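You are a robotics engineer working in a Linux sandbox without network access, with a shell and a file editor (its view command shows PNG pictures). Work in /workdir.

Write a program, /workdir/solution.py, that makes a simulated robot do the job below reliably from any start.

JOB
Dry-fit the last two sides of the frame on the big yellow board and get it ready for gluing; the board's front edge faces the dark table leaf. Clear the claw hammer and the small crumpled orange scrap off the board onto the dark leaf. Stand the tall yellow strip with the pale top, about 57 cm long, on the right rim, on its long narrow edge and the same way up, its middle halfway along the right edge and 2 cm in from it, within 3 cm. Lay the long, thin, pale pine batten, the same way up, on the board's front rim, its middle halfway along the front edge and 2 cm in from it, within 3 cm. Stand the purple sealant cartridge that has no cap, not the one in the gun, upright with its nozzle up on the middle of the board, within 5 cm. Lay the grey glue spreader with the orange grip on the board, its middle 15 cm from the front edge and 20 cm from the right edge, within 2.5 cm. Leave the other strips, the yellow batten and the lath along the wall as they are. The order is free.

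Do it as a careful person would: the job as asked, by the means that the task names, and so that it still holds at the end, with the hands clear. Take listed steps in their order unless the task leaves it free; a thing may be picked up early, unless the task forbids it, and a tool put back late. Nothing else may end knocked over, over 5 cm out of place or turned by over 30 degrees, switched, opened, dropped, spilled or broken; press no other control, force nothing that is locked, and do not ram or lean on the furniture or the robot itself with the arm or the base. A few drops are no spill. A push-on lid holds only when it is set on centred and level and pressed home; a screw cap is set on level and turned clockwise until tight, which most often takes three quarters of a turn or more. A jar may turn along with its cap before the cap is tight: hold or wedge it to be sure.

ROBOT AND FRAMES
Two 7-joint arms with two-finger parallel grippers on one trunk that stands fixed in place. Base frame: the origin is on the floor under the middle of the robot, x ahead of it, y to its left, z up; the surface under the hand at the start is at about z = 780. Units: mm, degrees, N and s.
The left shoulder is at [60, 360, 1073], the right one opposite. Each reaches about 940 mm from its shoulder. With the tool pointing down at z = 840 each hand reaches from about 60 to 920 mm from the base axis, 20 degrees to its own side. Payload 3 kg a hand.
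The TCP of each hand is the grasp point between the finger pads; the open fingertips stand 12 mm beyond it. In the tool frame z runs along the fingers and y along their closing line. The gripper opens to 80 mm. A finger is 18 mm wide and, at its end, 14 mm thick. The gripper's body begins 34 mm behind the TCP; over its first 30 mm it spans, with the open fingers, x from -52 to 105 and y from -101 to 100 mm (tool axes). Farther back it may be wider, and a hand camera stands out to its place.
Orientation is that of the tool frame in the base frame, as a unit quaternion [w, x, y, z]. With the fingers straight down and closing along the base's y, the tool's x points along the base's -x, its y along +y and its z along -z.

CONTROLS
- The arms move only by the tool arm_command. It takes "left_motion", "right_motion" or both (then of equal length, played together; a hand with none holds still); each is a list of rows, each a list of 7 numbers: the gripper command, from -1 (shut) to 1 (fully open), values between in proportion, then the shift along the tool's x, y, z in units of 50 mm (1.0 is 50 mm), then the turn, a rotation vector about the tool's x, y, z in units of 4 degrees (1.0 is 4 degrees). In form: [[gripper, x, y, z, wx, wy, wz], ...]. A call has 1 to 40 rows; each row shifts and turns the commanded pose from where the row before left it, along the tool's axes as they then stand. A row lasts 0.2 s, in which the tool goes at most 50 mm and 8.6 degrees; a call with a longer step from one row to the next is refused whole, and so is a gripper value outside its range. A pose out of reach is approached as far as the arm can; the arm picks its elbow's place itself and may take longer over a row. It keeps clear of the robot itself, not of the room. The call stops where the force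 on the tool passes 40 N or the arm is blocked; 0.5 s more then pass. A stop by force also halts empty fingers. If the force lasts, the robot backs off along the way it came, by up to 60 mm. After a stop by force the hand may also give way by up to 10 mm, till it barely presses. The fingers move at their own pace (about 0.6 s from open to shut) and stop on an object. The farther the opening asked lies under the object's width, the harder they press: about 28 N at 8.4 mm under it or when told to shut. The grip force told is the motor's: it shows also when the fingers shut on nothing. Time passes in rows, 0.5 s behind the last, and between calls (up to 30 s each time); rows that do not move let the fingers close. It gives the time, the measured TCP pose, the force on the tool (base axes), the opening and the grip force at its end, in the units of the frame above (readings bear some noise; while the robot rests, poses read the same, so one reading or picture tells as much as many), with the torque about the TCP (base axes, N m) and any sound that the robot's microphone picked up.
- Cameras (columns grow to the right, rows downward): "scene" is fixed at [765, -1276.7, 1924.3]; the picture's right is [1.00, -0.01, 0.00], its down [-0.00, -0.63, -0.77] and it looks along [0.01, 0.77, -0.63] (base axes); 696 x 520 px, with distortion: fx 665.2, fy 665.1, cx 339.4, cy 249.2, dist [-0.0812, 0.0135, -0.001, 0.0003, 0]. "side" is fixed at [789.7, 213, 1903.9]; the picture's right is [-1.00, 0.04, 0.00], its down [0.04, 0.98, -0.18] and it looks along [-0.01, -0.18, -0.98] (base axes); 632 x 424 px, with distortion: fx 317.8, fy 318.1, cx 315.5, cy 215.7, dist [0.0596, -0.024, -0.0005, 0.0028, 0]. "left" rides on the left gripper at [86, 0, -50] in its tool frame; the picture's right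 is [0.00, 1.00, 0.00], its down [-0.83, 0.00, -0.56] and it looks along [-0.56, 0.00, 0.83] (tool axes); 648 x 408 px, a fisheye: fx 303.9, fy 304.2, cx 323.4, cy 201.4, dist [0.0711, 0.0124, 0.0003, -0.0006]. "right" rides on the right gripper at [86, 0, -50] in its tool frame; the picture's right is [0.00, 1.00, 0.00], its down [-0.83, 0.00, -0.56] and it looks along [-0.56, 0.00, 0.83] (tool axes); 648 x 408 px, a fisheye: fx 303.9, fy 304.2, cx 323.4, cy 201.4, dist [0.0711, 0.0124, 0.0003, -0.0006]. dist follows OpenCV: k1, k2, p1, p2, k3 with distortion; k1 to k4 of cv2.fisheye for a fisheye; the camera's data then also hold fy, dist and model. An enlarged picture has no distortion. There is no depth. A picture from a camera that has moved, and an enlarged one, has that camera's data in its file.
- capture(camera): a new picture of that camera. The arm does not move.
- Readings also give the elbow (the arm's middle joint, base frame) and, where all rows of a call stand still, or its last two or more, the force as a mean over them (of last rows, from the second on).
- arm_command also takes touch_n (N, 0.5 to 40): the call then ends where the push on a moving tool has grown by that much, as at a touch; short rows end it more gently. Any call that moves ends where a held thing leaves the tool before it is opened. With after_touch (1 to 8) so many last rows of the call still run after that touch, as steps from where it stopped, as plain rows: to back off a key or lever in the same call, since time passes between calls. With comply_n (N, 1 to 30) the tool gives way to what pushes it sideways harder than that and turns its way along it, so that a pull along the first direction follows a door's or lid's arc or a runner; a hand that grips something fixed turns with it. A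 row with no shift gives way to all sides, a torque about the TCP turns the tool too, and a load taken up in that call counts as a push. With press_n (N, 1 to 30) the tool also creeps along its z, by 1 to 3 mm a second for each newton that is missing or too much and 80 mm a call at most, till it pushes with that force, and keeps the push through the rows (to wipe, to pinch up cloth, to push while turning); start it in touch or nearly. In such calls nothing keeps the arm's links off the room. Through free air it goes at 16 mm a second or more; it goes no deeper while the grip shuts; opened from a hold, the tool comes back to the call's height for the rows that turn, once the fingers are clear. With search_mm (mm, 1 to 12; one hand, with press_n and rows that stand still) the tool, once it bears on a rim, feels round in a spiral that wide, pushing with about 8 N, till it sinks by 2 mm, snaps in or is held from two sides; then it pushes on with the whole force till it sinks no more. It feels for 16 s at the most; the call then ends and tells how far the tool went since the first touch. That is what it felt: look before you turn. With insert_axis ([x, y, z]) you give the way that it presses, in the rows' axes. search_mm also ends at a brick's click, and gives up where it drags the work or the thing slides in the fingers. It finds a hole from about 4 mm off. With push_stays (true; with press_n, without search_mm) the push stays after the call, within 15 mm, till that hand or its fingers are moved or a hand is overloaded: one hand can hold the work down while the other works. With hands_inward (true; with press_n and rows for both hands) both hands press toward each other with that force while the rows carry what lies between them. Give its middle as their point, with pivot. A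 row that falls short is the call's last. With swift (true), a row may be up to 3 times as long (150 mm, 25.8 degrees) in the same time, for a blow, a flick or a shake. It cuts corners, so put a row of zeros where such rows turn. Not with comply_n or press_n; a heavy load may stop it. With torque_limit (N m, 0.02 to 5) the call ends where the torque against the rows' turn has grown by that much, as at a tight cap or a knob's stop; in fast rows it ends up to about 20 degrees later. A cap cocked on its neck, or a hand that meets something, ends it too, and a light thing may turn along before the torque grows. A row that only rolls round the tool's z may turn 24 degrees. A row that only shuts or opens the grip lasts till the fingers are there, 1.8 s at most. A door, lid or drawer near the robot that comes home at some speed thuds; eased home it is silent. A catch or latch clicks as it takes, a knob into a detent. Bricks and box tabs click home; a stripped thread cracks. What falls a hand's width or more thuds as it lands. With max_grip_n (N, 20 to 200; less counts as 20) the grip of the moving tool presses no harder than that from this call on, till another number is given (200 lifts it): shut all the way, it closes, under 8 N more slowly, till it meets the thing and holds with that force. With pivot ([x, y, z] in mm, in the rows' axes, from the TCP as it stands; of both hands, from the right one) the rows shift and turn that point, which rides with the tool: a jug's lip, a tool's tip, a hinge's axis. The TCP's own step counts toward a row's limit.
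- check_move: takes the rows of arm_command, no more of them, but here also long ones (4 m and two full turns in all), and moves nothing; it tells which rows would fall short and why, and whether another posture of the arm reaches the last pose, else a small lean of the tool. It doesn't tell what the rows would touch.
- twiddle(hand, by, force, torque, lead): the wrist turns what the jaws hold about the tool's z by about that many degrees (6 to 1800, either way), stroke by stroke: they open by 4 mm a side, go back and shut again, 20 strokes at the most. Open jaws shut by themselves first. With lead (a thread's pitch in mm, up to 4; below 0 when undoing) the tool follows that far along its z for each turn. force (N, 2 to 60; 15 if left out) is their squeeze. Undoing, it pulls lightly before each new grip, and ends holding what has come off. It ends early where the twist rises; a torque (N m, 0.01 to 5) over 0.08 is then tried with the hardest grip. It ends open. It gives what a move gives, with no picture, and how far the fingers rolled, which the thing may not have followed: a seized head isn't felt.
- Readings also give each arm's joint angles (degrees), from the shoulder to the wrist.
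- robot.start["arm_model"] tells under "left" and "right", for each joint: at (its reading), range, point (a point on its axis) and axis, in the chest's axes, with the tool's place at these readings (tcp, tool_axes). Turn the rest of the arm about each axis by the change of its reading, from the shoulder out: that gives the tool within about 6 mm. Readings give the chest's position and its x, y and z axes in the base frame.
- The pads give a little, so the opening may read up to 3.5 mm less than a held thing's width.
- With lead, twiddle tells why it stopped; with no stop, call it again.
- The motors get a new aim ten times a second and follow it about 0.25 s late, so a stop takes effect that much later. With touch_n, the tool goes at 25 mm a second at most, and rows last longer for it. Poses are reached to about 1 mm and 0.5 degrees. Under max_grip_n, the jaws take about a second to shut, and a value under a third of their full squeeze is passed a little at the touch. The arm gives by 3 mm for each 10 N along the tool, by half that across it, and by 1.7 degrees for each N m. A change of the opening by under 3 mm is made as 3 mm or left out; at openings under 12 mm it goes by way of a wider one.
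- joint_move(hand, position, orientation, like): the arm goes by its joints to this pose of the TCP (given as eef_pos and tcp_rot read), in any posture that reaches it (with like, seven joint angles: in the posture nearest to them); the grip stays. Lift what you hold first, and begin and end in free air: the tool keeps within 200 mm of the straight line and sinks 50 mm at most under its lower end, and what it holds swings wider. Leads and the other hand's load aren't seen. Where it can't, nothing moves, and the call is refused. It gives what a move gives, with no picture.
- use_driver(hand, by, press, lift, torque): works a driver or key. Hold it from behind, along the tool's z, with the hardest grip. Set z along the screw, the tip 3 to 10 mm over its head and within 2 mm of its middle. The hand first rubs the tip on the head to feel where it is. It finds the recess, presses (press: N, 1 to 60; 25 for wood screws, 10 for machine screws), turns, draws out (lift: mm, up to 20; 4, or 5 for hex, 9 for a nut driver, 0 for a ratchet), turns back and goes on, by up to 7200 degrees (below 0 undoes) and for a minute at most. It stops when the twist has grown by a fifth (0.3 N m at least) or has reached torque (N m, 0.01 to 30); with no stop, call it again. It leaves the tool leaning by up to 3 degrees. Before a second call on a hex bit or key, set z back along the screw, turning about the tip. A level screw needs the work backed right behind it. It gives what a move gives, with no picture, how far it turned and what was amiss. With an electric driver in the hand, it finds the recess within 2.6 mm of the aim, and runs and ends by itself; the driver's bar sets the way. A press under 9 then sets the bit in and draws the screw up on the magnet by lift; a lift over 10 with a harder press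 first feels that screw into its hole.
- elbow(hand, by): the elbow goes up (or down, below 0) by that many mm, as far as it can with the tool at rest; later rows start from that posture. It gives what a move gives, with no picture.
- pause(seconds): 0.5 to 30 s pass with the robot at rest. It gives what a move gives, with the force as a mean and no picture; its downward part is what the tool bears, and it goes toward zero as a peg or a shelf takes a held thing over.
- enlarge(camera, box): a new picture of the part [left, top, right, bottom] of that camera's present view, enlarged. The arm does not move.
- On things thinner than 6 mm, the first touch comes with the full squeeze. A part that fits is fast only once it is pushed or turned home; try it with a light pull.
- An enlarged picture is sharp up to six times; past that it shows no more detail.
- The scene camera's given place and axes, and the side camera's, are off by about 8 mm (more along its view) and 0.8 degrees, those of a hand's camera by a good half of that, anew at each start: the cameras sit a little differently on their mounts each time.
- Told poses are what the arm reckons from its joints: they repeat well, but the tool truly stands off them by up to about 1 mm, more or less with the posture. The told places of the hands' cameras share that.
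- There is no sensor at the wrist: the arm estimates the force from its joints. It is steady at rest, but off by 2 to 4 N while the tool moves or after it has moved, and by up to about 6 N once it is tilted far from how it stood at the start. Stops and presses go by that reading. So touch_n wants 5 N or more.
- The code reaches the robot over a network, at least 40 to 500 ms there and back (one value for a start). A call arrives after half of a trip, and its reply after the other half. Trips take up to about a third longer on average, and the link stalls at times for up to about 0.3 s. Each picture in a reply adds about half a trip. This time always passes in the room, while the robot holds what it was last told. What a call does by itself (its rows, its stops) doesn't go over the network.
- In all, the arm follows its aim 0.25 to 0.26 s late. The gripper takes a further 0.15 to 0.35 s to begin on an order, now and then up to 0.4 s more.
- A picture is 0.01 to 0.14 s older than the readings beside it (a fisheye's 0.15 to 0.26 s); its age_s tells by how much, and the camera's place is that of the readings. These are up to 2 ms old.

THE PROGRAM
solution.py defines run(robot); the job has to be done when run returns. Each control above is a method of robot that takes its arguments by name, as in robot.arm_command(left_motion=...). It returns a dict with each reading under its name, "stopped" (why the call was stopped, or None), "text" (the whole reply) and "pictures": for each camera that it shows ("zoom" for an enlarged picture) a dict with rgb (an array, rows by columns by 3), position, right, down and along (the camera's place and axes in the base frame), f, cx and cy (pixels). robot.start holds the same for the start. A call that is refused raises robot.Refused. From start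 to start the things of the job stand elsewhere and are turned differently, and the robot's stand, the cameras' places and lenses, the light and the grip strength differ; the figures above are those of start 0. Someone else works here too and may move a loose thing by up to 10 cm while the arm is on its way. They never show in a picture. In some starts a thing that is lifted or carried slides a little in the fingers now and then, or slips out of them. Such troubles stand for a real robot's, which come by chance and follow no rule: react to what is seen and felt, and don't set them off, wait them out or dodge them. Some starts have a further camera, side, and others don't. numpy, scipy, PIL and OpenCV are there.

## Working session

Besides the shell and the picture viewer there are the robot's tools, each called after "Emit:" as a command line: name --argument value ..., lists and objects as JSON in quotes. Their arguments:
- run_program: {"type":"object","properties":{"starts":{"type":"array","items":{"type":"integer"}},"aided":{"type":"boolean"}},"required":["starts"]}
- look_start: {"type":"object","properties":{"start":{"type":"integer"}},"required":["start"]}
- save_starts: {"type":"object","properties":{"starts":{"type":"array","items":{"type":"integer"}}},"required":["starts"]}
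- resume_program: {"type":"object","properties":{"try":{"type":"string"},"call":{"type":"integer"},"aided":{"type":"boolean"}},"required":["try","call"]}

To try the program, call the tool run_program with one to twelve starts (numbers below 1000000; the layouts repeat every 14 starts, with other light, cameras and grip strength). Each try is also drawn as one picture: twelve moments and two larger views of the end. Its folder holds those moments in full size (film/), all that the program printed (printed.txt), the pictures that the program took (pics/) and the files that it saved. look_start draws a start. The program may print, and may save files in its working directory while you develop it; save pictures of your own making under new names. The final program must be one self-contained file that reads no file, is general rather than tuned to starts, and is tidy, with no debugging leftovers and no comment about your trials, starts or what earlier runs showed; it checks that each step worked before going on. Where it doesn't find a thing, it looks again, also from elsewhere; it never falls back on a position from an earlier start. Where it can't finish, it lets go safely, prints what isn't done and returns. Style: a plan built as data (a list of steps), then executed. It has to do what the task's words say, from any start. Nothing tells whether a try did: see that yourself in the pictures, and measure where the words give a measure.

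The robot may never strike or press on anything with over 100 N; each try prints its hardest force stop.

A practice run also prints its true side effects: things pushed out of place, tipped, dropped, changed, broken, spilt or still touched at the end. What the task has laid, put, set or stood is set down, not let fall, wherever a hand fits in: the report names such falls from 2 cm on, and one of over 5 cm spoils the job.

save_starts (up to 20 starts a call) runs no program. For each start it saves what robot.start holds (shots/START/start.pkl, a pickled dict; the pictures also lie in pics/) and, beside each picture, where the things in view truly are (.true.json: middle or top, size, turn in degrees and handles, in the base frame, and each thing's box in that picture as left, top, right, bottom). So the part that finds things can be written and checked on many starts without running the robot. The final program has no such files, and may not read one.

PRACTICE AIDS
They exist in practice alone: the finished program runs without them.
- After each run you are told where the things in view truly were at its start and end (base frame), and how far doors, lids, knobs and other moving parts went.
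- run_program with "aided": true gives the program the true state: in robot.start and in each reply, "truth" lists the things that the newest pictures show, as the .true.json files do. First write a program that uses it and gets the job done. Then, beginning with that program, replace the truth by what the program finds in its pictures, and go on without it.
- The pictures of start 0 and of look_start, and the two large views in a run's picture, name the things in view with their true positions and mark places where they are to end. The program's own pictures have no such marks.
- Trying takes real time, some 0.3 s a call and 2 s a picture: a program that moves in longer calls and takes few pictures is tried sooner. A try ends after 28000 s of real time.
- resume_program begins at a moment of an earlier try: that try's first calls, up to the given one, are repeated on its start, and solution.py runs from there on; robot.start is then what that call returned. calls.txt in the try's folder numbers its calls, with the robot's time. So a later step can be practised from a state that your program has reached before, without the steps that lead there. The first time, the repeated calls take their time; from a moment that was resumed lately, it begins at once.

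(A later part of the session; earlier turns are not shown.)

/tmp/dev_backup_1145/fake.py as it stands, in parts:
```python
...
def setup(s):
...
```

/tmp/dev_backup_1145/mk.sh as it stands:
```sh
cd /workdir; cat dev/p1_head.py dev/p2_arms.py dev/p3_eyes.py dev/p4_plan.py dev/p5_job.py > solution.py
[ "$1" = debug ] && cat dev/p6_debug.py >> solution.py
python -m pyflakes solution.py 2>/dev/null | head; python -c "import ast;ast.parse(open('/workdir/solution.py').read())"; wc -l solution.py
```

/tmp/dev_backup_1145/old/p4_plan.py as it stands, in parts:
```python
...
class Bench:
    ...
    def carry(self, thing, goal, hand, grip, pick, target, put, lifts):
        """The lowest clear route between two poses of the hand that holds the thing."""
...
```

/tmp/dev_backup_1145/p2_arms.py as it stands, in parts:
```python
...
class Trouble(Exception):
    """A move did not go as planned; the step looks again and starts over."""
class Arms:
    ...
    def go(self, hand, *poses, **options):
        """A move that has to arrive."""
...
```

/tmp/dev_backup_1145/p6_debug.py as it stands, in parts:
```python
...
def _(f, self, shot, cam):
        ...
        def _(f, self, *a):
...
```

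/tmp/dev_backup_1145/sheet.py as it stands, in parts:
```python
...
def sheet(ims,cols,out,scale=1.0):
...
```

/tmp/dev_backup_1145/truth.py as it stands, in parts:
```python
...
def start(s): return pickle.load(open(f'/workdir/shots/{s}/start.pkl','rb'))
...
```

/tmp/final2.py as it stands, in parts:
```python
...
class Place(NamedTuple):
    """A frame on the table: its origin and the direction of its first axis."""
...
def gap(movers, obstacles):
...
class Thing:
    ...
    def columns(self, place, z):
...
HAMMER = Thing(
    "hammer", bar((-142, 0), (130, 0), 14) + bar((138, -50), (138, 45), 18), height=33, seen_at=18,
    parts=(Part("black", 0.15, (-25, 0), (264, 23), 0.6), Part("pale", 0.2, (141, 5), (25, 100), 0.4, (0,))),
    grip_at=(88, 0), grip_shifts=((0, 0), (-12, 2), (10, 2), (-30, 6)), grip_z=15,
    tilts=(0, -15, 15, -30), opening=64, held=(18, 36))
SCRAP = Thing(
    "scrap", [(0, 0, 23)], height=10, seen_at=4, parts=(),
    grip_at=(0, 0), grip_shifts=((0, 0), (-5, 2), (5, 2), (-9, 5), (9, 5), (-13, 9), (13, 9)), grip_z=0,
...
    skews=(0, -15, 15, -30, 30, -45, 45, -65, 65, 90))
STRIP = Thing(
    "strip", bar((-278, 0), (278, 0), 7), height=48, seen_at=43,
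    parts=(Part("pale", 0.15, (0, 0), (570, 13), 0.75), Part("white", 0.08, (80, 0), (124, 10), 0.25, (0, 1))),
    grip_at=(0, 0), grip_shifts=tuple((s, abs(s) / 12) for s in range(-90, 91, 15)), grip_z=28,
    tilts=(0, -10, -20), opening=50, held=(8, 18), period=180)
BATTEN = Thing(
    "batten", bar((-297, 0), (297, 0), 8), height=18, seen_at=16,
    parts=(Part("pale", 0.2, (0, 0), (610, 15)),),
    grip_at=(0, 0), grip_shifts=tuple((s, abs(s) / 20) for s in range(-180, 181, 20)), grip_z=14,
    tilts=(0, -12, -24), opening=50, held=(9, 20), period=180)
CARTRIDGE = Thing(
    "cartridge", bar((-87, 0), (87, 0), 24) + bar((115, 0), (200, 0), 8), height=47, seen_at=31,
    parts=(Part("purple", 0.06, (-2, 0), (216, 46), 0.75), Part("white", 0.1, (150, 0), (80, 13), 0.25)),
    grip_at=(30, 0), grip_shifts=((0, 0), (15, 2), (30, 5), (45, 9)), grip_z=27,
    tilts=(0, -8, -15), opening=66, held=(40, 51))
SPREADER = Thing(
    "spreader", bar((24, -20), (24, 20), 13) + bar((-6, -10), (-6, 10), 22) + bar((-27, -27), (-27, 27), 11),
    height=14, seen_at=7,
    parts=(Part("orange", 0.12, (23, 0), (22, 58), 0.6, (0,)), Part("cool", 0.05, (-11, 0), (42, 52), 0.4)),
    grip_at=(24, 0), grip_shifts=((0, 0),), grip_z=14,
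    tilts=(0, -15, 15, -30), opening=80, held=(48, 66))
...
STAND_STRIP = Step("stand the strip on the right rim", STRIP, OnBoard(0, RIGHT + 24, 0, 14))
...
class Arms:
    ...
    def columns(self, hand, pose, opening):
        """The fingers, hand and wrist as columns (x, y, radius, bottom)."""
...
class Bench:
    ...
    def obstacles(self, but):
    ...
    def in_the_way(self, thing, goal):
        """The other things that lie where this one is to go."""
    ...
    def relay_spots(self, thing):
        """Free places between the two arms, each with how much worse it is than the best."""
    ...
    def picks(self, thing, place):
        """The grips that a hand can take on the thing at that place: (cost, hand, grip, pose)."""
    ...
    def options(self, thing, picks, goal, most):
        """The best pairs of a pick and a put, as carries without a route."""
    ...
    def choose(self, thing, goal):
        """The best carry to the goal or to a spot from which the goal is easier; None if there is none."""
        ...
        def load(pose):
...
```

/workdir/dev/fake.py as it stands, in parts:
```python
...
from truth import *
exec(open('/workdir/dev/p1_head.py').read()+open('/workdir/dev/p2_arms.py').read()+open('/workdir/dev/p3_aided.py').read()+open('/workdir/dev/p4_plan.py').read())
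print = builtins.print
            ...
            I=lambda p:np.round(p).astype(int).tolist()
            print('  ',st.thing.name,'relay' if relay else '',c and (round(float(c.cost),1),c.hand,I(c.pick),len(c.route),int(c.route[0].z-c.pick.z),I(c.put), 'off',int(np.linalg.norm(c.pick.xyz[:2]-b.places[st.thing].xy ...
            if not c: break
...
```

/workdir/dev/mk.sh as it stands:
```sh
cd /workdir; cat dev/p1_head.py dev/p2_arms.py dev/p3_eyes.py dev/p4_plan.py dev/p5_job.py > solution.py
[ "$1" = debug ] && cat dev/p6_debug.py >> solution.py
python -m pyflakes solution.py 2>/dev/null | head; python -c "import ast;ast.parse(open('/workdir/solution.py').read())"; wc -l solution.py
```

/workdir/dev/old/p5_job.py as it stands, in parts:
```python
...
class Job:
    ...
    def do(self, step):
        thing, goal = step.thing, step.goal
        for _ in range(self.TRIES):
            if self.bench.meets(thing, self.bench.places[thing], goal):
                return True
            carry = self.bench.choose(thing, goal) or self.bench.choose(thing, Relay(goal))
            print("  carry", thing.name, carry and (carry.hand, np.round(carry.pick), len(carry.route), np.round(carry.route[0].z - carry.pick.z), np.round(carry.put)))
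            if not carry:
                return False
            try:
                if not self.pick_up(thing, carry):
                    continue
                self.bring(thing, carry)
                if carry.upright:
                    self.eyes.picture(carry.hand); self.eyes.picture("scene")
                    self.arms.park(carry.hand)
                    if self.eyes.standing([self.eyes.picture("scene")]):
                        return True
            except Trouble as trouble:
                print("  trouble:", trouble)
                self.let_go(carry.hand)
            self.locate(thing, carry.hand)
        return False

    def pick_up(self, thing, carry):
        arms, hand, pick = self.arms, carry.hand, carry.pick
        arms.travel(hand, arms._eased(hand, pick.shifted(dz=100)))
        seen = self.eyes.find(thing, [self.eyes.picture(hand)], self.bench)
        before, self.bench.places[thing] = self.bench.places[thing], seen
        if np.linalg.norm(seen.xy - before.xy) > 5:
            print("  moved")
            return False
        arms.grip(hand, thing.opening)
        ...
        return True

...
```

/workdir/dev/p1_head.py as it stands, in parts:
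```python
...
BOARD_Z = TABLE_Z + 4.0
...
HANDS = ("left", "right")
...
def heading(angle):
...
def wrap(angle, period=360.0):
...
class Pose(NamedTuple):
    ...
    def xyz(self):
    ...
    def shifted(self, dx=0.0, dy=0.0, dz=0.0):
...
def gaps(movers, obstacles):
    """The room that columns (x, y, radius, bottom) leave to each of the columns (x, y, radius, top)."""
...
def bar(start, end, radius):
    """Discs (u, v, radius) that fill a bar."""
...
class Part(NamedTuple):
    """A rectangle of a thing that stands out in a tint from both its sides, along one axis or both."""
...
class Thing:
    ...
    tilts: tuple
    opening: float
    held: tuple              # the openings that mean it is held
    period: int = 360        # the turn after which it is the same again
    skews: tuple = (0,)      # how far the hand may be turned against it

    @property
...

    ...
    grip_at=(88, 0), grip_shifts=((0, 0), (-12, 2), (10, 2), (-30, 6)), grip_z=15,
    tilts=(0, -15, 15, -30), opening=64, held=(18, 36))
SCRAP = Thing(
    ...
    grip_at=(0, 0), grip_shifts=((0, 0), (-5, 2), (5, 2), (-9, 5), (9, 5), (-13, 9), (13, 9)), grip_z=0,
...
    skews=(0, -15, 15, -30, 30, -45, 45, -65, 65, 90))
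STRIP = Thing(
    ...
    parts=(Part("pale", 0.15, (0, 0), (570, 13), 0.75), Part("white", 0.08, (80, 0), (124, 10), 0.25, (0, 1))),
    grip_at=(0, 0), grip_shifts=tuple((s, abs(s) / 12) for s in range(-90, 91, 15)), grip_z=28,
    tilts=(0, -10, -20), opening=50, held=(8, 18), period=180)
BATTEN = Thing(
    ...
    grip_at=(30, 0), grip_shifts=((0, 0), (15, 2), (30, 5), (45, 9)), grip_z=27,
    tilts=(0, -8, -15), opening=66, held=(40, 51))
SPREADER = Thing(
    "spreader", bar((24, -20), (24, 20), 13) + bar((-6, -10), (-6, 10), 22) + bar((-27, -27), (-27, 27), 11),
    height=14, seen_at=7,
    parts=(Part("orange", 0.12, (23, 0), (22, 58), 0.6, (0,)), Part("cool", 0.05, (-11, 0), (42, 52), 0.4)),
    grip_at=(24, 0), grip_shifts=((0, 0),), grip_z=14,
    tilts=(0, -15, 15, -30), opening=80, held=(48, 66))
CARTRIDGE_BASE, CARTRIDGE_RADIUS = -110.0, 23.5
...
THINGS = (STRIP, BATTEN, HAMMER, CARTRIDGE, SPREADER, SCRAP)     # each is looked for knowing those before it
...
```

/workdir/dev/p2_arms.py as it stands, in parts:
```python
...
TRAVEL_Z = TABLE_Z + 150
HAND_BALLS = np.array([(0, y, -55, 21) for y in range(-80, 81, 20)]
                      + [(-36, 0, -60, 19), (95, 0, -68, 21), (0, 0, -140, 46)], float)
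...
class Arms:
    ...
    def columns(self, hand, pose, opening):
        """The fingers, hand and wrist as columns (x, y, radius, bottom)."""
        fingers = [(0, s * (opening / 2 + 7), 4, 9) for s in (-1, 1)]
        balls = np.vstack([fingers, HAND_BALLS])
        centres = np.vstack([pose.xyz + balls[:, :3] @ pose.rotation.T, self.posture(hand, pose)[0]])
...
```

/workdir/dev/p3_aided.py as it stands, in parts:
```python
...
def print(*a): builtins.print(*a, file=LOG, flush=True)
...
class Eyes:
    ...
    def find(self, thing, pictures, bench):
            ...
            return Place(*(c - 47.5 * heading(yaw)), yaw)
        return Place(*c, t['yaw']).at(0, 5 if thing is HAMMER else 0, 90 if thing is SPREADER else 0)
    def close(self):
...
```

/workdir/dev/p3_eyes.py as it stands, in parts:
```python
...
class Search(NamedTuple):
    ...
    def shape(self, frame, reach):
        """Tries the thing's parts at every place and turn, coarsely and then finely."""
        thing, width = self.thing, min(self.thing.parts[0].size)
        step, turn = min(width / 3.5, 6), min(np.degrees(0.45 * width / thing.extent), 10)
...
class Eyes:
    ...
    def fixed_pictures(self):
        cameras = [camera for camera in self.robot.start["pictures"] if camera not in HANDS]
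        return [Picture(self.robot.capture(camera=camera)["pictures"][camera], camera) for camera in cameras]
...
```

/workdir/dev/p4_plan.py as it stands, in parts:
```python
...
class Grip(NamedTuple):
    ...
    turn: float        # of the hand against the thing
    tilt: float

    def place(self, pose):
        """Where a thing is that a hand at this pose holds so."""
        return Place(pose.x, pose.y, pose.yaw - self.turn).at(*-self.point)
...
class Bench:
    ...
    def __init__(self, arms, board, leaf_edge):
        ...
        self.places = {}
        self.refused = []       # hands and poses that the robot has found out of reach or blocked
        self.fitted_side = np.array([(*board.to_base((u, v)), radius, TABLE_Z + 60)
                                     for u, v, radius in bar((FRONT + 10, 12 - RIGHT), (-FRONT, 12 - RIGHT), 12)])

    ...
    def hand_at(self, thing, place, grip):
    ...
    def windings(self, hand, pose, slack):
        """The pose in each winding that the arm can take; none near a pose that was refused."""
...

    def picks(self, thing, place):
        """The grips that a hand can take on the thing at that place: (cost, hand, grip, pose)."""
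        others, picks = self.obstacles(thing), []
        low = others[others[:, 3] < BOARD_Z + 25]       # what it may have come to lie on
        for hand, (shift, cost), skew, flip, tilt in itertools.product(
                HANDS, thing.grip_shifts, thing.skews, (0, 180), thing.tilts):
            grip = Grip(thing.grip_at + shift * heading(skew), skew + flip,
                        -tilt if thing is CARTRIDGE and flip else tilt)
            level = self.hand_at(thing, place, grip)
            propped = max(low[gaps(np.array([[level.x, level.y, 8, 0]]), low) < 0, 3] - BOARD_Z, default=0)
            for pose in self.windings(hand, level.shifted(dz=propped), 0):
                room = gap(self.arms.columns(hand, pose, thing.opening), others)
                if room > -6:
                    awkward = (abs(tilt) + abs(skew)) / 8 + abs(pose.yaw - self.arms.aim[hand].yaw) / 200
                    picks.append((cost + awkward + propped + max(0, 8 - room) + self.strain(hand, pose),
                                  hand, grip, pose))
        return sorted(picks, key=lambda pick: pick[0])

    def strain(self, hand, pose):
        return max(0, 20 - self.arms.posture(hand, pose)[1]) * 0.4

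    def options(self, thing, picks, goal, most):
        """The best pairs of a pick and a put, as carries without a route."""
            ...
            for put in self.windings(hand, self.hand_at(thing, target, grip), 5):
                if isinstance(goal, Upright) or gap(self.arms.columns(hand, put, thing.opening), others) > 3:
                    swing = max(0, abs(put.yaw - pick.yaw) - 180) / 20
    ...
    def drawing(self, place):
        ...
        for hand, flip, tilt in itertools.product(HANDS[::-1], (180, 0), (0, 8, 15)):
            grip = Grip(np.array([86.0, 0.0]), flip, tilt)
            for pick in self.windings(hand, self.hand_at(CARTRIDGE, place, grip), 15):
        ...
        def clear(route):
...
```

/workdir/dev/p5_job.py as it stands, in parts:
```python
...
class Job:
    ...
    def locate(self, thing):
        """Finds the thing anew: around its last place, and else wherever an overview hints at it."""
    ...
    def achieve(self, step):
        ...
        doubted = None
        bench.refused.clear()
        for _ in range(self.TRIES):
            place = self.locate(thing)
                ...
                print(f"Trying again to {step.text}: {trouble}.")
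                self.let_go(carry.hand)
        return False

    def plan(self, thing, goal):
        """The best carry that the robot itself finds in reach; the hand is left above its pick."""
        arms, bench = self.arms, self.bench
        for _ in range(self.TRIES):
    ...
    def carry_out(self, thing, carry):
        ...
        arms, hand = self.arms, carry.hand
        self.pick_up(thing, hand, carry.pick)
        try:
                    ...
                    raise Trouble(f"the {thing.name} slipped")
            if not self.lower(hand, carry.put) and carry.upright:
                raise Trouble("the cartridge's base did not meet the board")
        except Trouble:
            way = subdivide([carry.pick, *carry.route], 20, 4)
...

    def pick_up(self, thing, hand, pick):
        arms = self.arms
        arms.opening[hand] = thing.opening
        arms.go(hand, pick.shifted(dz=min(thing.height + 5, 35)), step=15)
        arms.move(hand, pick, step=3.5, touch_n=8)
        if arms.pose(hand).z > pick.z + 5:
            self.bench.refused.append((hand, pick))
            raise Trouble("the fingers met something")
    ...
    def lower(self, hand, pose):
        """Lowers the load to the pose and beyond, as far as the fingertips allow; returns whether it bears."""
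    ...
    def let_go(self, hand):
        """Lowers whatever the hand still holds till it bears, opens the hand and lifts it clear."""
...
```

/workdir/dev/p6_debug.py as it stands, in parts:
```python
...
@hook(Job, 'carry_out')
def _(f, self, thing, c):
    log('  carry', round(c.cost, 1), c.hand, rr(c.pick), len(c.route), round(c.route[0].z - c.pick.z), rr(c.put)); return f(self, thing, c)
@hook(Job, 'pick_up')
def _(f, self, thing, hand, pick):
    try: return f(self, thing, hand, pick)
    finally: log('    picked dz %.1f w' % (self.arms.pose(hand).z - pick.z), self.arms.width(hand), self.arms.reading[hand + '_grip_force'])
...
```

View /workdir/runs/030_start560560/film.png

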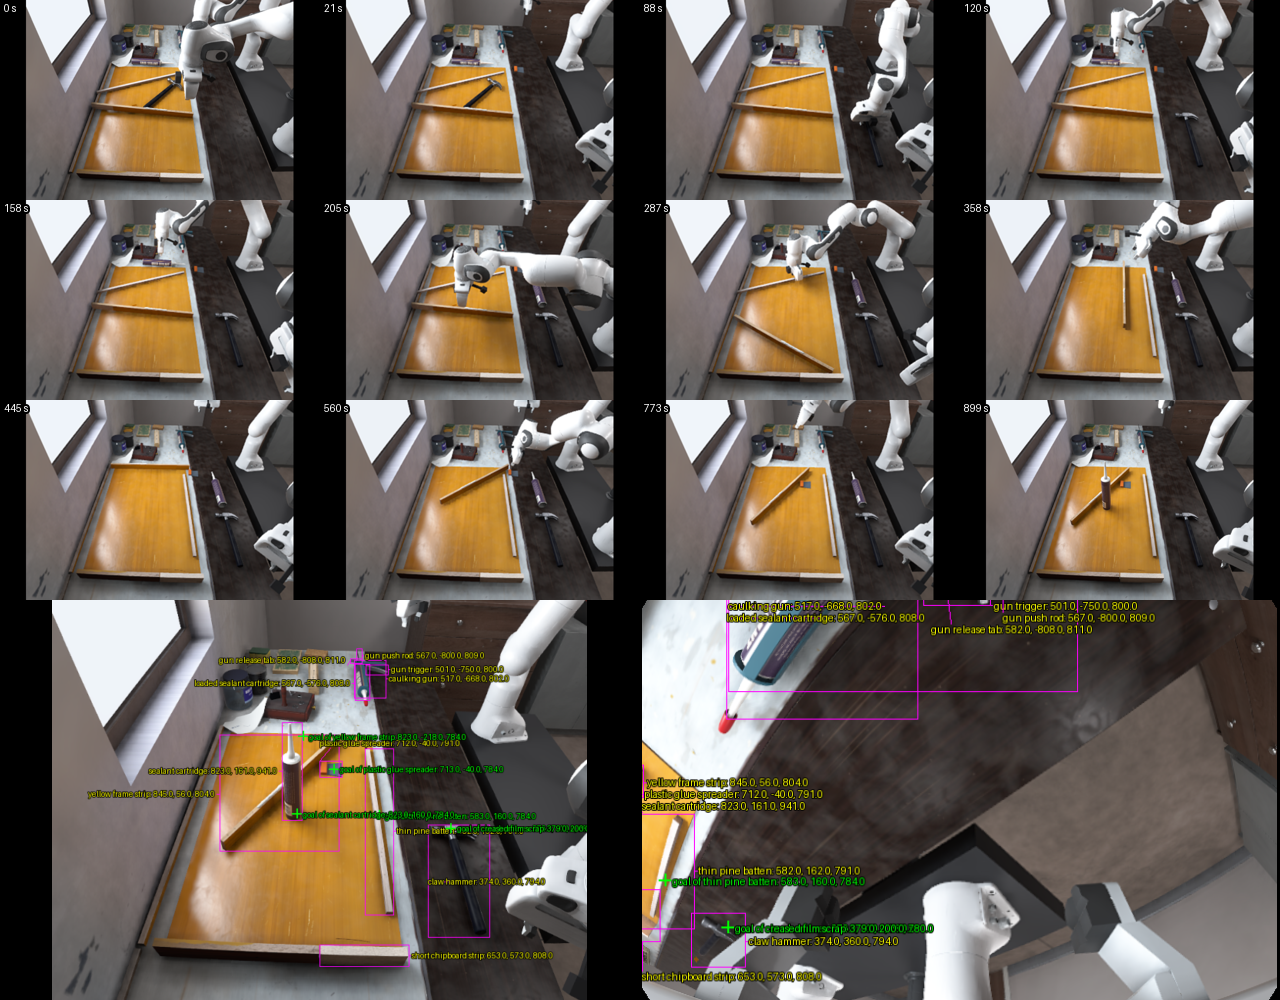

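```bash
cd /workdir/runs/030_start560560; ls . pics | head -30 | tr '\n' ' '; wc -l calls.txt; sed -n 150,156p calls.txt | cut -c1-260; grep -n -E "capture|check_move|joint_move" calls.txt | cut -c1-60 | awk '{printf "%s | ", $0}' | tail -c 3000
```

```text
.: calls.txt film film.png pics printed.txt solution.py  pics: 000_left.json 000_left.png 000_right.json 000_right.png 000_scene.json 000_scene.png 000_side.json 000_side.png 001_scene.json 001_scene.png 002_side.json 002_side.png 006_left.json 006_left.png 010_left.json 010_left.png 014_right.json 014_right.png 018_right.json 018_right.png 021_right.json 332 calls.txt
150 388.4 s arm_command
151 389.9 s arm_command
152 391.6 s arm_command
153 393.1 s arm_command
154 397.5 s arm_command
155 397.7 s capture
156 403.5 s arm_command
1:1 0.1 s capture | 2:2 0.5 s capture | 5:5 8.2 s capture | 8:8 16.6 s capture | 11:11 24.7 s capture | 14:14 32.9 s capture | 16:16 61.2 s capture | 18:18 66.5 s check_move | 19:19 66.7 s capture | 31:31 97.5 s joint_move | 33:33 103.7 s capture | 37:37 115.5 s capture | 39:39 120.4 s check_move | 40:40 120.5 s capture | 42:42 125.4 s capture | 44:44 130.2 s check_move | 45:45 130.4 s capture | 56:56 151.2 s capture | 58:58 158.4 s check_move | 59:59 158.6 s capture | 70:70 189.0 s capture | 73:73 198.5 s capture | 75:75 204.9 s check_move | 76:76 205.1 s capture | 87:87 228.3 s capture | 89:89 233.0 s capture | 91:91 235.5 s check_move | 92:92 235.7 s capture | 104:104 264.9 s capture | 107:107 273.2 s capture | 110:110 284.1 s check_move | 111:111 284.3 s capture | 124:124 320.2 s capture | 126:126 324.4 s capture | 128:128 333.0 s check_move | 129:129 333.2 s capture | 140:140 358.5 s capture | 143:143 371.8 s check_move | 144:144 372.0 s capture | 155:155 397.7 s capture | 157:157 403.7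 s capture | 160:160 416.4 s check_move | 161:161 416.6 s capture | 169:169 437.2 s capture | 171:171 439.0 s capture | 174:174 450.9 s check_move | 175:175 451.1 s capture | 181:181 466.0 s capture | 184:184 478.0 s check_move | 185:185 478.2 s capture | 191:191 493.2 s capture | 194:194 505.5 s check_move | 195:195 505.7 s capture | 201:201 520.7 s capture | 204:204 532.9 s check_move | 205:205 533.0 s capture | 211:211 547.8 s capture | 214:214 560.0 s check_move | 215:215 560.2 s capture | 221:221 575.3 s capture | 224:224 588.2 s check_move | 225:225 588.4 s capture | 231:231 603.8 s capture | 234:234 616.5 s check_move | 235:235 616.8 s capture | 241:241 632.2 s capture | 244:244 644.3 s check_move | 245:245 644.5 s capture | 251:251 659.4 s capture | 254:254 672.0 s check_move | 255:255 672.2 s capture | 266:266 694.6 s capture | 269:269 707.7 s capture | 272:272 715.9 s capture | 274:274 720.1 s capture | 277:277 729.9 s capture | 280:280 741.9 s capture | 282:282 748.2 s capture | 285:285 757.2 s capture | 288:288 766.1 s capture | 291:291 774.1 s capture | 293:293 790.9 s capture | 295:295 795.8 s capture | 297:297 799.1 s capture | 299:299 808.3 s joint_move | 303:303 823.4 s check_move | 304:304 823.6 s capture | 316:316 854.8 s capture | 318:318 862.9 s joint_move | 320:320 864.5 s capture | 322:322 868.4 s capture | 325:325 878.7 s joint_move | 327:327 883.2 s capture | 329:329 886.9 s capture | 331:331 893.4 s capture | 
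```

```bash
cd /workdir/runs/030_start560560; python - <<'E'
import glob,json,sys,cv2,numpy as np
sys.path.insert(0,'/workdir/dev'); from sheet import sheet
fs=sorted(glob.glob('pics/*.png')); print(len(fs)); 
for f in fs[32:50]:
    j=json.load(open(f[:-3]+'json')); print(f[5:-4], np.round(j['position']).astype(int).tolist(), np.round(j['along'],2).tolist(), np.round(j['right'],2).tolist())
E
sed -n 160,192p calls.txt | awk '{printf "%s %s %s | ", $1,$2,substr($4,1,5)}'
```

```text
75
175_right [723, -67, 961] [0.0, 0.56, -0.83] [-1.0, -0.0, -0.0]
188_right [823, -216, 1154] [0.0, -0.07, -1.0] [1.0, 0.0, 0.0]
190_right [467, -220, 1060] [-0.01, -0.07, -1.0] [1.0, -0.09, 0.0]
194_left [573, -230, 946] [-0.56, 0.05, -0.83] [-0.09, -1.0, -0.0]
203_right [466, -220, 1058] [-0.01, -0.08, -1.0] [1.0, -0.09, -0.0]
205_right [510, -176, 1060] [-0.0, -0.07, -1.0] [1.0, -0.09, 0.0]
210_left [607, -178, 969] [-0.33, 0.01, -0.94] [-0.05, -1.0, 0.0]
216_right [510, -174, 1058] [0.0, -0.08, -1.0] [1.0, -0.06, 0.0]
221_left [603, -181, 968] [-0.32, 0.02, -0.95] [-0.06, -1.0, 0.0]
227_right [511, -175, 1058] [-0.0, -0.08, -1.0] [1.0, -0.06, 0.0]
232_left [608, -178, 967] [-0.33, 0.02, -0.94] [-0.05, -1.0, -0.0]
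238_right [511, -175, 1059] [-0.01, -0.07, -1.0] [1.0, -0.06, -0.0]
243_left [606, -178, 965] [-0.33, 0.02, -0.94] [-0.05, -1.0, -0.0]
249_right [513, -175, 1057] [-0.0, -0.08, -1.0] [1.0, -0.06, 0.0]
254_left [602, -179, 967] [-0.33, 0.02, -0.94] [-0.06, -1.0, 0.0]
260_right [513, -174, 1059] [0.0, -0.07, -1.0] [1.0, -0.06, 0.0]
264_left [606, -178, 965] [-0.33, 0.02, -0.94] [-0.05, -1.0, -0.0]
271_right [512, -174, 1057] [-0.0, -0.08, -1.0] [1.0, -0.06, 0.0]
160 416.4 check | 161 416.6 captu | 162 419.1 arm_c | 163 421.3 arm_c | 164 423.4 arm_c | 165 425.7 arm_c | 166 427.4 arm_c | 167 433.4 arm_c | 168 437.0 arm_c | 169 437.2 captu | 170 438.9 arm_c | 171 439.0 captu | 172 444.8 arm_c | 173 450.7 arm_c | 174 450.9 check | 175 451.1 captu | 176 453.4 arm_c | 177 454.7 arm_c | 178 456.2 arm_c | 179 462.3 arm_c | 180 465.8 arm_c | 181 466.0 captu | 182 471.8 arm_c | 183 477.8 arm_c | 184 478.0 check | 185 478.2 captu | 186 480.6 arm_c | 187 481.8 arm_c | 188 483.3 arm_c | 189 489.4 arm_c | 190 493.0 arm_c | 191 493.2 captu | 192 499.2 arm_c | 
```

```bash
cd /workdir/runs/030_start560560; python - <<'E'
import sys,cv2
sys.path.insert(0,'/workdir/dev'); from sheet import sheet
ims=[]
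for n in ('194_left','205_right','210_left','216_right','221_left','232_left'):
    im=cv2.imread('pics/%s.png'%n); cv2.putText(im,n,(5,20),0,.7,(0,255,0),2); ims.append(im)
sheet(ims,3,'/tmp/a.png',0.6)
E
sed -n 176,215p calls.txt | awk '{printf "%s %s %s | ", $1,$2,substr($4,1,5)}'
```

```text
176 453.4 arm_c | 177 454.7 arm_c | 178 456.2 arm_c | 179 462.3 arm_c | 180 465.8 arm_c | 181 466.0 captu | 182 471.8 arm_c | 183 477.8 arm_c | 184 478.0 check | 185 478.2 captu | 186 480.6 arm_c | 187 481.8 arm_c | 188 483.3 arm_c | 189 489.4 arm_c | 190 493.0 arm_c | 191 493.2 captu | 192 499.2 arm_c | 193 505.4 arm_c | 194 505.5 check | 195 505.7 captu | 196 508.0 arm_c | 197 509.3 arm_c | 198 510.9 arm_c | 199 517.1 arm_c | 200 520.5 arm_c | 201 520.7 captu | 202 526.6 arm_c | 203 532.6 arm_c | 204 532.9 check | 205 533.0 captu | 206 535.1 arm_c | 207 536.4 arm_c | 208 537.9 arm_c | 209 544.1 arm_c | 210 547.6 arm_c | 211 547.8 captu | 212 553.7 arm_c | 213 559.8 arm_c | 214 560.0 check | 215 560.2 captu | 
```

View /tmp/a.png

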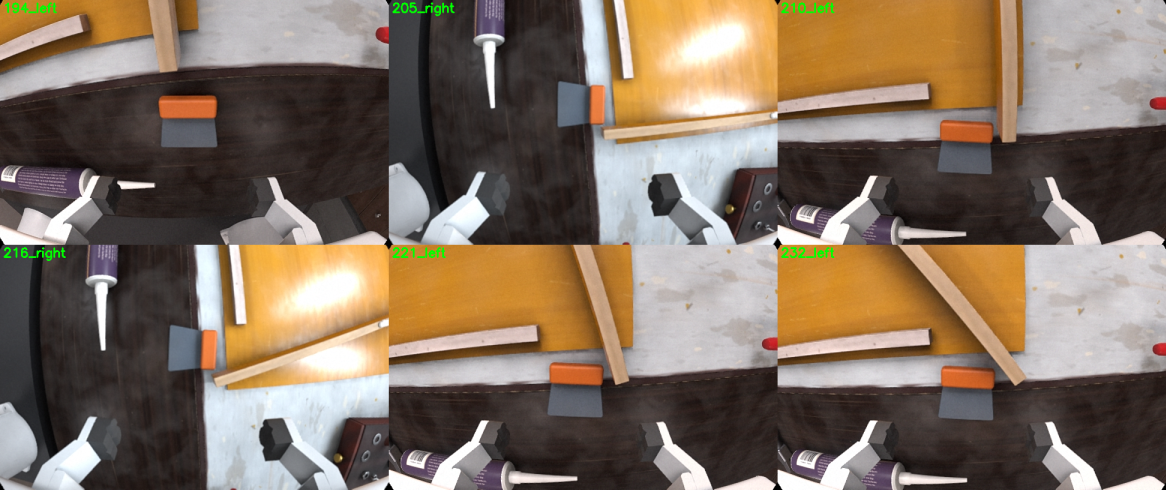

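```bash
cd /workdir && cat > dev/case1.py <<'E'
import sys; sys.argv=['x']
exec(open('/workdir/dev/fake.py').read().split("if __name__")[0])
I=lambda p:np.round(p).astype(int).tolist()
b=setup(0); print(b.board)
b.places.update({HAMMER:Place(374,360,-90),SCRAP:Place(377,691,0),CARTRIDGE:Place(379,100,-90),BATTEN:Place(582,162,90),STRIP:Place(823,-216,0),SPREADER:Place(510,-175,-3)})
for p in b.picks(SPREADER,b.places[SPREADER])[:4]: print(round(p[0],1),p[1],I(p[3]),round(gap(b.arms.columns(p[1],p[3],80),b.obstacles(SPREADER)),1))
b.places.update({STRIP:Place(845,56,57),SPREADER:Place(712,-40,-2)})
P=b.picks(STRIP,b.places[STRIP]); print(len(P),[(round(p[0],1),p[1],I(p[3])) for p in P[:2]], [(round(p[0],1),p[1],I(p[3])) for p in P if p[1]=='right'][:2])
print('options',len(b.options(STRIP,P,STAND_STRIP.goal,40)),'way',[t.name for t in b.in_the_way(STRIP,STAND_STRIP.goal)], 'relays',len(b.relay_spots(STRIP)))
t=time.time(); c=b.choose(STRIP,STAND_STRIP.goal); print(c and (c.hand,I(c.pick),I(c.put),len(c.route)),time.time()-t)
E
python dev/case1.py
```

```text
Place(x=822.0, y=161.0, yaw=0.0)
11.5 left [534, -176, 795, -3, 15] -1.6
12.0 right [534, -176, 794, -3, 0] -4.0
12.1 left [534, -176, 794, -3, 0] -4.0
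12.4 left [534, -176, 795, -183, -15] -1.6
0 [] []
options 0 way [] relays 5
None 0.14237475395202637
```

```bash
cd /workdir && python - <<'E'
def sub(f,a,b,n=1):
    s=open(f).read(); assert s.count(a)==n,(f,a,s.count(a)); open(f,'w').write(s.replace(a,b))
H='dev/p1_head.py'
sub(H,'''    "spreader", bar((24, -20), (24, 20), 13) + bar((-6, -10), (-6, 10), 22) + bar((-27, -27), (-27, 27), 11),
    height=14, seen_at=7,
    parts=(Part("orange", 0.12, (23, 0), (22, 58), 0.6, (0,)), Part("cool", 0.05, (-11, 0), (42, 52), 0.4)),
    grip_at=(24, 0), grip_shifts=((0, 0),), grip_z=14,
    tilts=(0, -15, 15, -30), opening=80, held=(48, 66))''','''    "spreader", bar((-20, 24), (20, 24), 13) + bar((-10, -6), (10, -6), 22) + bar((-27, -27), (27, -27), 11),
    height=14, seen_at=7,
    parts=(Part("orange", 0.12, (0, 23), (58, 22), 0.6), Part("cool", 0.05, (0, -11), (52, 42), 0.4, (0,))),
    grip_at=(0, 24), grip_shifts=((0, 0),), grip_z=16,
    tilts=(0, -15, 15, -30), openings={0: 50, 90: 76}, held=(12, 66))''')
sub(H,'''    opening: float
''','''    openings: dict           # of the fingers, for each angle by which the hand may be turned against it
''')
sub(H,'''    skews: tuple = (0,)      # how far the hand may be turned against it
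''','')
sub(H,'opening=64, held','openings={0: 64}, held')
sub(H,'''    tilts=(0, -15, -25, -35, -40, -45), opening=60, held=(0.7, 45), period=180,
    skews=(0, -15, 15, -30, 30, -45, 45, -65, 65, 90))''','''    tilts=(0, -15, -25, -35, -40, -45), openings=dict.fromkeys((0, -15, 15, -30, 30, -45, 45, -65, 65, 90), 60),
    held=(0.7, 45), period=180)''')
sub(H,'opening=50, held','openings={0: 50}, held',2)
sub(H,'opening=66, held','openings={0: 66}, held')
sub(H,'''    grip_at=(0, 0), grip_shifts=tuple((s, abs(s) / 12) for s in range(-90, 91, 15)), grip_z=28,
''','''    grip_at=(0, 0), grip_z=28,
    grip_shifts=(*((s, abs(s) / 12) for s in range(-90, 91, 15)), *((s, abs(s) / 4) for s in (-200, -140, 140, 200))),
''')
sub('dev/p3_eyes.py','min(self.thing.parts[0].size)','self.thing.parts[0].size[1]')
sub('dev/p3_aided.py',", 90 if thing is SPREADER else 0)",")")
sub('dev/p2_arms.py','''        fingers = [(0, s * (opening / 2 + 7), 4, 9) for s in (-1, 1)]
''','''        fingers = [(0, side * (opening / 2 + out), z, radius) for out, z, radius in FINGER_BALLS for side in (-1, 1)]
''')
sub('dev/p2_arms.py','''HAND_BALLS =''','''FINGER_BALLS = ((7, 4, 9), (16, -20, 12))      # how far out from the pad, how far ahead, radius
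HAND_BALLS =''')
P='dev/p4_plan.py'
sub(P,'''    tilt: float

    def place''','''    tilt: float
    opening: float     # of the fingers before they close

    def place''')
sub(P,'''        self.refused = []       # hands and poses that the robot has found out of reach or blocked
''','''        self.refused = []       # hands and poses that the robot has found out of reach
        self.blocked = []       # poses on the way to which the fingers have met something
''')
s=open(P).read(); a=s.index('    def picks('); b=s.index('    def strain(')
s=s[:a]+'''    def picks(self, thing, place):
        """The grips that a hand can take on the thing at that place: (cost, hand, grip, pose)."""
        others, picks = self.obstacles(thing), []
        low = others[others[:, 3] < BOARD_Z + 25]       # what it may have come to lie on
        for hand, (shift, cost), (skew, opening), flip, tilt in itertools.product(
                HANDS, thing.grip_shifts, thing.openings.items(), (0, 180), thing.tilts):
            grip = Grip(thing.grip_at + shift * heading(skew), skew + flip,
                        -tilt if thing is CARTRIDGE and flip else tilt, opening)
            level = self.hand_at(thing, place, grip)
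            if any(np.linalg.norm(level.xyz[:2] - bad[:2]) < 12 and abs(wrap(level.yaw - bad.yaw, 180)) < 20
                   for bad in self.blocked):
                continue
            propped = max(low[gaps(np.array([[level.x, level.y, 8, 0]]), low) < 0, 3] - BOARD_Z, default=0)
            for pose in self.windings(hand, level.shifted(dz=propped), 0):
                room = gap(self.arms.columns(hand, pose, opening), others)
                if room > 0:
                    awkward = (abs(tilt) + abs(skew)) / 8 + abs(pose.yaw - self.arms.aim[hand].yaw) / 200
                    picks.append((cost + awkward + propped + 2 * max(0, 8 - room) + self.strain(hand, pose),
                                  hand, grip, pose))
        return sorted(picks, key=lambda pick: pick[0])

'''+s[b:]
open(P,'w').write(s)
sub(P,'self.arms.columns(hand, put, thing.opening)','self.arms.columns(hand, put, grip.opening)')
sub(P,'grip = Grip(np.array([86.0, 0.0]), flip, tilt)','grip = Grip(np.array([86.0, 0.0]), flip, tilt, CARTRIDGE.openings[0])')
J='dev/p5_job.py'
sub(J,'''        bench.refused.clear()
''','''        bench.refused, bench.blocked = [], []
''')
sub(J,'''                self.let_go(carry.hand)
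        return False
''','''                self.let_go(carry.hand)
                for other in THINGS:        # any of them may have been touched
                    if other is not thing and other in bench.places:
                        self.locate(other)
        return False
''')
sub(J,'self.pick_up(thing, hand, carry.pick)','self.pick_up(thing, carry)')
sub(J,'''            if not self.lower(hand, carry.put) and carry.upright:
                raise Trouble("the cartridge's base did not meet the board")
''','''            bears = self.lower(hand, carry.put)
            if carry.upright and not bears:
                raise Trouble("the cartridge's base did not meet the board")
            if not carry.upright and arms.pose(hand).z > carry.put.z + 18:
                raise Trouble(f"something is in the way of setting the {thing.name} down")
''')
sub(J,'''    def pick_up(self, thing, hand, pick):
        arms = self.arms
        arms.opening[hand] = thing.opening
        arms.go(hand, pick.shifted(dz=min(thing.height + 5, 35)), step=15)
''','''    def pick_up(self, thing, carry):
        """Feels its way down around the thing and closes the fingers on it."""
        arms, hand, pick = self.arms, carry.hand, carry.pick
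        arms.opening[hand] = carry.grip.opening
        arms.go(hand, pick._replace(z=BOARD_Z + STRIP.height + 20), step=15)
''')
sub(J,'self.bench.refused.append((hand, pick))','self.bench.blocked.append(pick)')
D='dev/p6_debug.py'
sub(D,'''def _(f, self, thing, hand, pick):
    try: return f(self, thing, hand, pick)''','''def _(f, self, thing, c):
    hand, pick = c.hand, c.pick
    try: return f(self, thing, c)''')
sub(D,'''def _(f, self, thing, hand, pick):
    CUR['held'] = thing; CUR['rel'] = None; return f(self, thing, hand, pick)''','''def _(f, self, thing, c):
    CUR['held'] = thing; CUR['rel'] = None; return f(self, thing, c)''')
sub('dev/fake.py',"'off',int(np.linalg.norm(c.pick.xyz[:2]-b.places[st.thing].xy)))","'off',int(np.linalg.norm(c.pick.xyz[:2]-b.places[st.thing].xy)),*(lambda r:['ROOM',r]*(r<8))(round(gap(b.arms.columns(c.hand,c.pick,c.grip.opening),b.obstacles(st.thing)))))")
sub('dev/case1.py',"SPREADER:Place(510,-175,-3)","SPREADER:Place(510,-175,-93)"); sub('dev/case1.py',"Place(712,-40,-2)","Place(712,-40,-92)"); sub('dev/case1.py',"p[1],p[3],80)","p[1],p[3],p[2].opening)")
E
sed -i 's/^OLD=lambda d:.*/OLD=lambda d:False/' dev/reg.py; sed -i 's/<=28))/<=0))/' dev/neg.py; sh dev/mk.sh; python dev/case1.py; sh dev/fk.sh | grep -E "None|ROOM|o1[0-9][0-9]|o200" | sed 's/| car 1.0 R 2 40 o30//' | cut -c1-260
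```

```text
1285 solution.py
Place(x=822.0, y=161.0, yaw=0.0)
1.3 right [534, -176, 796, 87, 0] 7.6
2.4 right [534, -176, 796, 87, -15] 18.8
2.4 left [534, -176, 796, -93, 15] 12.3
4.1 left [534, -176, 796, 87, -30] 14.1
5 [(49.3, 'right', [769, -61, 812, 57, 0]), (50.3, 'right', [736, -112, 812, 57, 0])] [(49.3, 'right', [769, -61, 812, 57, 0]), (50.3, 'right', [736, -112, 812, 57, 0])]
options 5 way [] relays 5
('right', [769, -61, 812, 57, 0], [682, -216, 812, 0, 0], 3) 3.450188159942627
1: | ham 1.7 R 3 10 o87   | strip 6.6 L 2 10 o74 | scrap relay 21.1 L 2 10 o8 35.5s | scrap 2.4 L 3 10 o0 | batten 7.1 R 2 10 o120 | spr 0.2 L 2 14 o24 | strip relay 7.8 L 2 10 o75 | strip 4.7 R 2 10 o45 | spr 2.2 L 2 40 o24 | car 0.8 L 8 40 o30
5: | ham 0.7 R 3 10 o87   | strip 1.9 L 2 10 o15 | scrap 5.9 L 2 10 o0 | batten 6.1 R 2 10 o100 | strip relay 3.0 L 2 10 o15 | strip 1.5 R 2 10 o0 | spr 4.0 L 2 40 o23 | car 0.4 L 8 40 o30
6: | ham 0.8 R 3 10 o87   | strip 2.9 L 2 10 o30 | scrap 4.5 L 2 10 o0 | batten 6.1 L 2 10 o39 | spr 14.4 L 3 14 o24 ROOM 3 | strip relay 4.1 L 2 10 o30 | strip 2.2 R 2 10 o0 | spr 1.3 L 4 40 o24 | car 0.9 L 9 40 o30
7: | ham 2.5 L 3 10 o87  | car 1.0 R 3 14 o30 | strip 8.5 L 2 10 o89 | scrap 14.3 L 2 10 o0 | batten 9.1 R 2 10 o159 | strip relay 9.0 L 2 10 o90 7.0s | strip 7.1 R 2 10 o75 | spr 0.1 L 3 40 o23 | car 0.6 L 9 40 o30
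8: | ham 0.8 R 3 10 o87   | strip 1.8 L 2 10 o15 | scrap 5.8 L 2 10 o0 | batten 6.1 R 2 10 o100 | strip relay 2.4 L 2 10 o15 | strip 3.5 R 2 10 o30 | spr 4.5 L 3 40 o24 ROOM 7 | car 0.4 L 8 40 o30
```

```bash
cd /workdir && python - <<'E'
def sub(f,a,b,n=1):
    s=open(f).read(); assert s.count(a)==n,(f,a,s.count(a)); open(f,'w').write(s.replace(a,b))
sub('dev/p1_head.py','grip_at=(0, 24), grip_shifts=((0, 0),), grip_z=16','grip_at=(0, 24), grip_shifts=((0, 0), (-5, 2), (5, 2)), grip_z=16')
E
sh dev/mk.sh debug; cat runs/017_start119/printed.txt | tail -3; cat runs/020_start124/calls.txt | head -2; tail -25 runs/020_start124/solution.py | head -30 | cut -c1-150 | grep -n -i -E "start|resume" 
```

```text
1387 solution.py
[49, 50, 18, 18, 20] every row is in reach
[49, 50, 7, 7, 9] left hand would fall short: row 3, 4, 5 (row 3: joint 1 at its end (1 is at the shoulder); short by 20.0 mm and 2.0 degrees; another posture of the arm reaches the last pose)
[49, 50, 29, 28, 30] every row is in reach
1 0.1 s capture
2 0.2 s capture
21:    R = robot.start
```

Emit:
resume_program --try "runs/030_start560560" --call 181

```text
start 560560: the program crashed; ended at 466 s after 0 calls; force stops 0; side effects: none; picture: runs/031_start560560/film.png
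truly, at the start (base frame, mm): claw hammer middle [733.0, 67.0, 798.0], turned -129.0 degrees; dark table leaf top [379.0, 200.0, 780.0], turned -90.0 degrees; creased film scrap middle [895.0, 160.0, 789.0], its own corners [[875.0, 173.0, 784.0], [888.0, 137.0, 784.0], [915.0, 147.0, 784.0], [902.0, 183.0, 784.0]], 82% lying open; yellow frame strip middle [849.0, 208.0, 810.0], turned 176.0 degrees; right rim strip on the yellow board top [822.0, -218.0, 784.0], turned -90.0 degrees; thin pine batten middle [859.0, -53.0, 797.0], turned -157.0 degrees; front rim on the yellow board top [583.0, 160.0, 784.0], turned -90.0 degrees; sealant cartridge middle [805.0, -273.0, 803.0], turned -94.0 degrees; yellow board top [823.0, 160.0, 784.0], turned -90.0 degrees; plastic glue spreader middle [463.0, -222.0, 787.0], turned -95.0 degrees; red nozzle cap middle [566.0, -424.0, 808.0], turned -180.0 degrees; yellow board middle [823.0, 160.0, 782.0], turned -90.0 degrees; short chipboard strip middle [653.0, 573.0, 808.0], turned 180.0 degrees; washer middle [825.0, -385.0, 827.0], turned -90.0 degrees; washer middle [849.0, -355.0, 827.0], turned -90.0 degrees; nut middle [835.0, -430.0, 830.0], turned -70.0 degrees
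truly, at the end (base frame, mm): claw hammer middle [374.0, 360.0, 794.0], turned -90.0 degrees; dark table leaf top [379.0, 200.0, 780.0], turned -90.0 degrees; creased film scrap middle [377.0, 691.0, 786.0], its own corners [[381.0, 676.0, 780.0], [388.0, 683.0, 781.0], [372.0, 705.0, 780.0], [366.0, 700.0, 781.0]], 22% lying open; yellow frame strip middle [814.0, -150.0, 804.0], turned 14.0 degrees; right rim strip on the yellow board top [822.0, -218.0, 784.0], turned -90.0 degrees; thin pine batten middle [582.0, 162.0, 791.0], turned -90.0 degrees; front rim on the yellow board top [583.0, 160.0, 784.0], turned -90.0 degrees; sealant cartridge middle [380.0, -10.0, 803.0], turned 0.0 degrees; yellow board top [823.0, 160.0, 784.0], turned -90.0 degrees; plastic glue spreader middle [511.0, -175.0, 787.0], turned -96.0 degrees; red nozzle cap middle [566.0, -424.0, 808.0], turned -180.0 degrees; short chipboard strip middle [653.0, 573.0, 808.0], turned 180.0 degrees; washer middle [825.0, -385.0, 827.0], turned -90.0 degrees; washer middle [849.0, -355.0, 827.0], turned -90.0 degrees; nut middle [835.0, -430.0, 830.0], turned -70.0 degrees; loaded sealant cartridge middle [567.0, -576.0, 808.0], turned -180.0 degrees
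truly, parts that move: gun trigger turns from 0 (shut) to 26 (open) degrees: -0 at the start, -0 to -0 on the way, -0 at the end; gun push rod slides from -40 (shut) to 150 (open) mm: 0 at the start, 0 to 0 on the way, 0 at the end; gun release tab turns from 0 (shut) to 18 (open) degrees: -0 at the start, -0 to -0 on the way, -0 at the end; desk stand drawer slides from 0 (shut) to 100 (open) mm: 0 at the start, 0 to 0 on the way, 0 at the end; left clip handle turns from 0 (shut) to 142 (open) degrees: 0 at the start, 0 to 0 on the way, 0 at the end; right clip handle turns from 0 (shut) to 142 (open) degrees: 0 at the start, 0 to 0 on the way, 0 at the end
Traceback (most recent call last):
  File "solution.py", line 1367, in run
    try: _run(robot)
         ~~~~^^^^^^^
  File "solution.py", line 1275, in run
    job.survey()
    ~~~~~~~~~~^^
  File "solution.py", line 1105, in survey
    guess = rough_board(self.eyes.fixed_pictures(), ahead, 500) or ahead
            ~~~~~~~~~~~^^^^^^^^^^^^^^^^^^^^^^^^^^^^^^^^^^^^^^^^
  File "solution.py", line 522, in rough_board
    yellow = np.max([yellowness(view) * view[..., 3] for view in views], 0)
ValueError: zero-size array to reduction operation maximum which has no identity
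```

```bash
cd /workdir && python - <<'E'
def sub(f,a,b,n=1):
    s=open(f).read(); assert s.count(a)==n,(f,a,s.count(a)); open(f,'w').write(s.replace(a,b))
sub('dev/p3_eyes.py','''cameras = [camera for camera in self.robot.start["pictures"] if camera not in HANDS]''','''cameras = ["scene", "side"] if "side" in self.robot.start["pictures"] else ["scene"]''')
E
sh dev/mk.sh debug
```

```text
1387 solution.py
```

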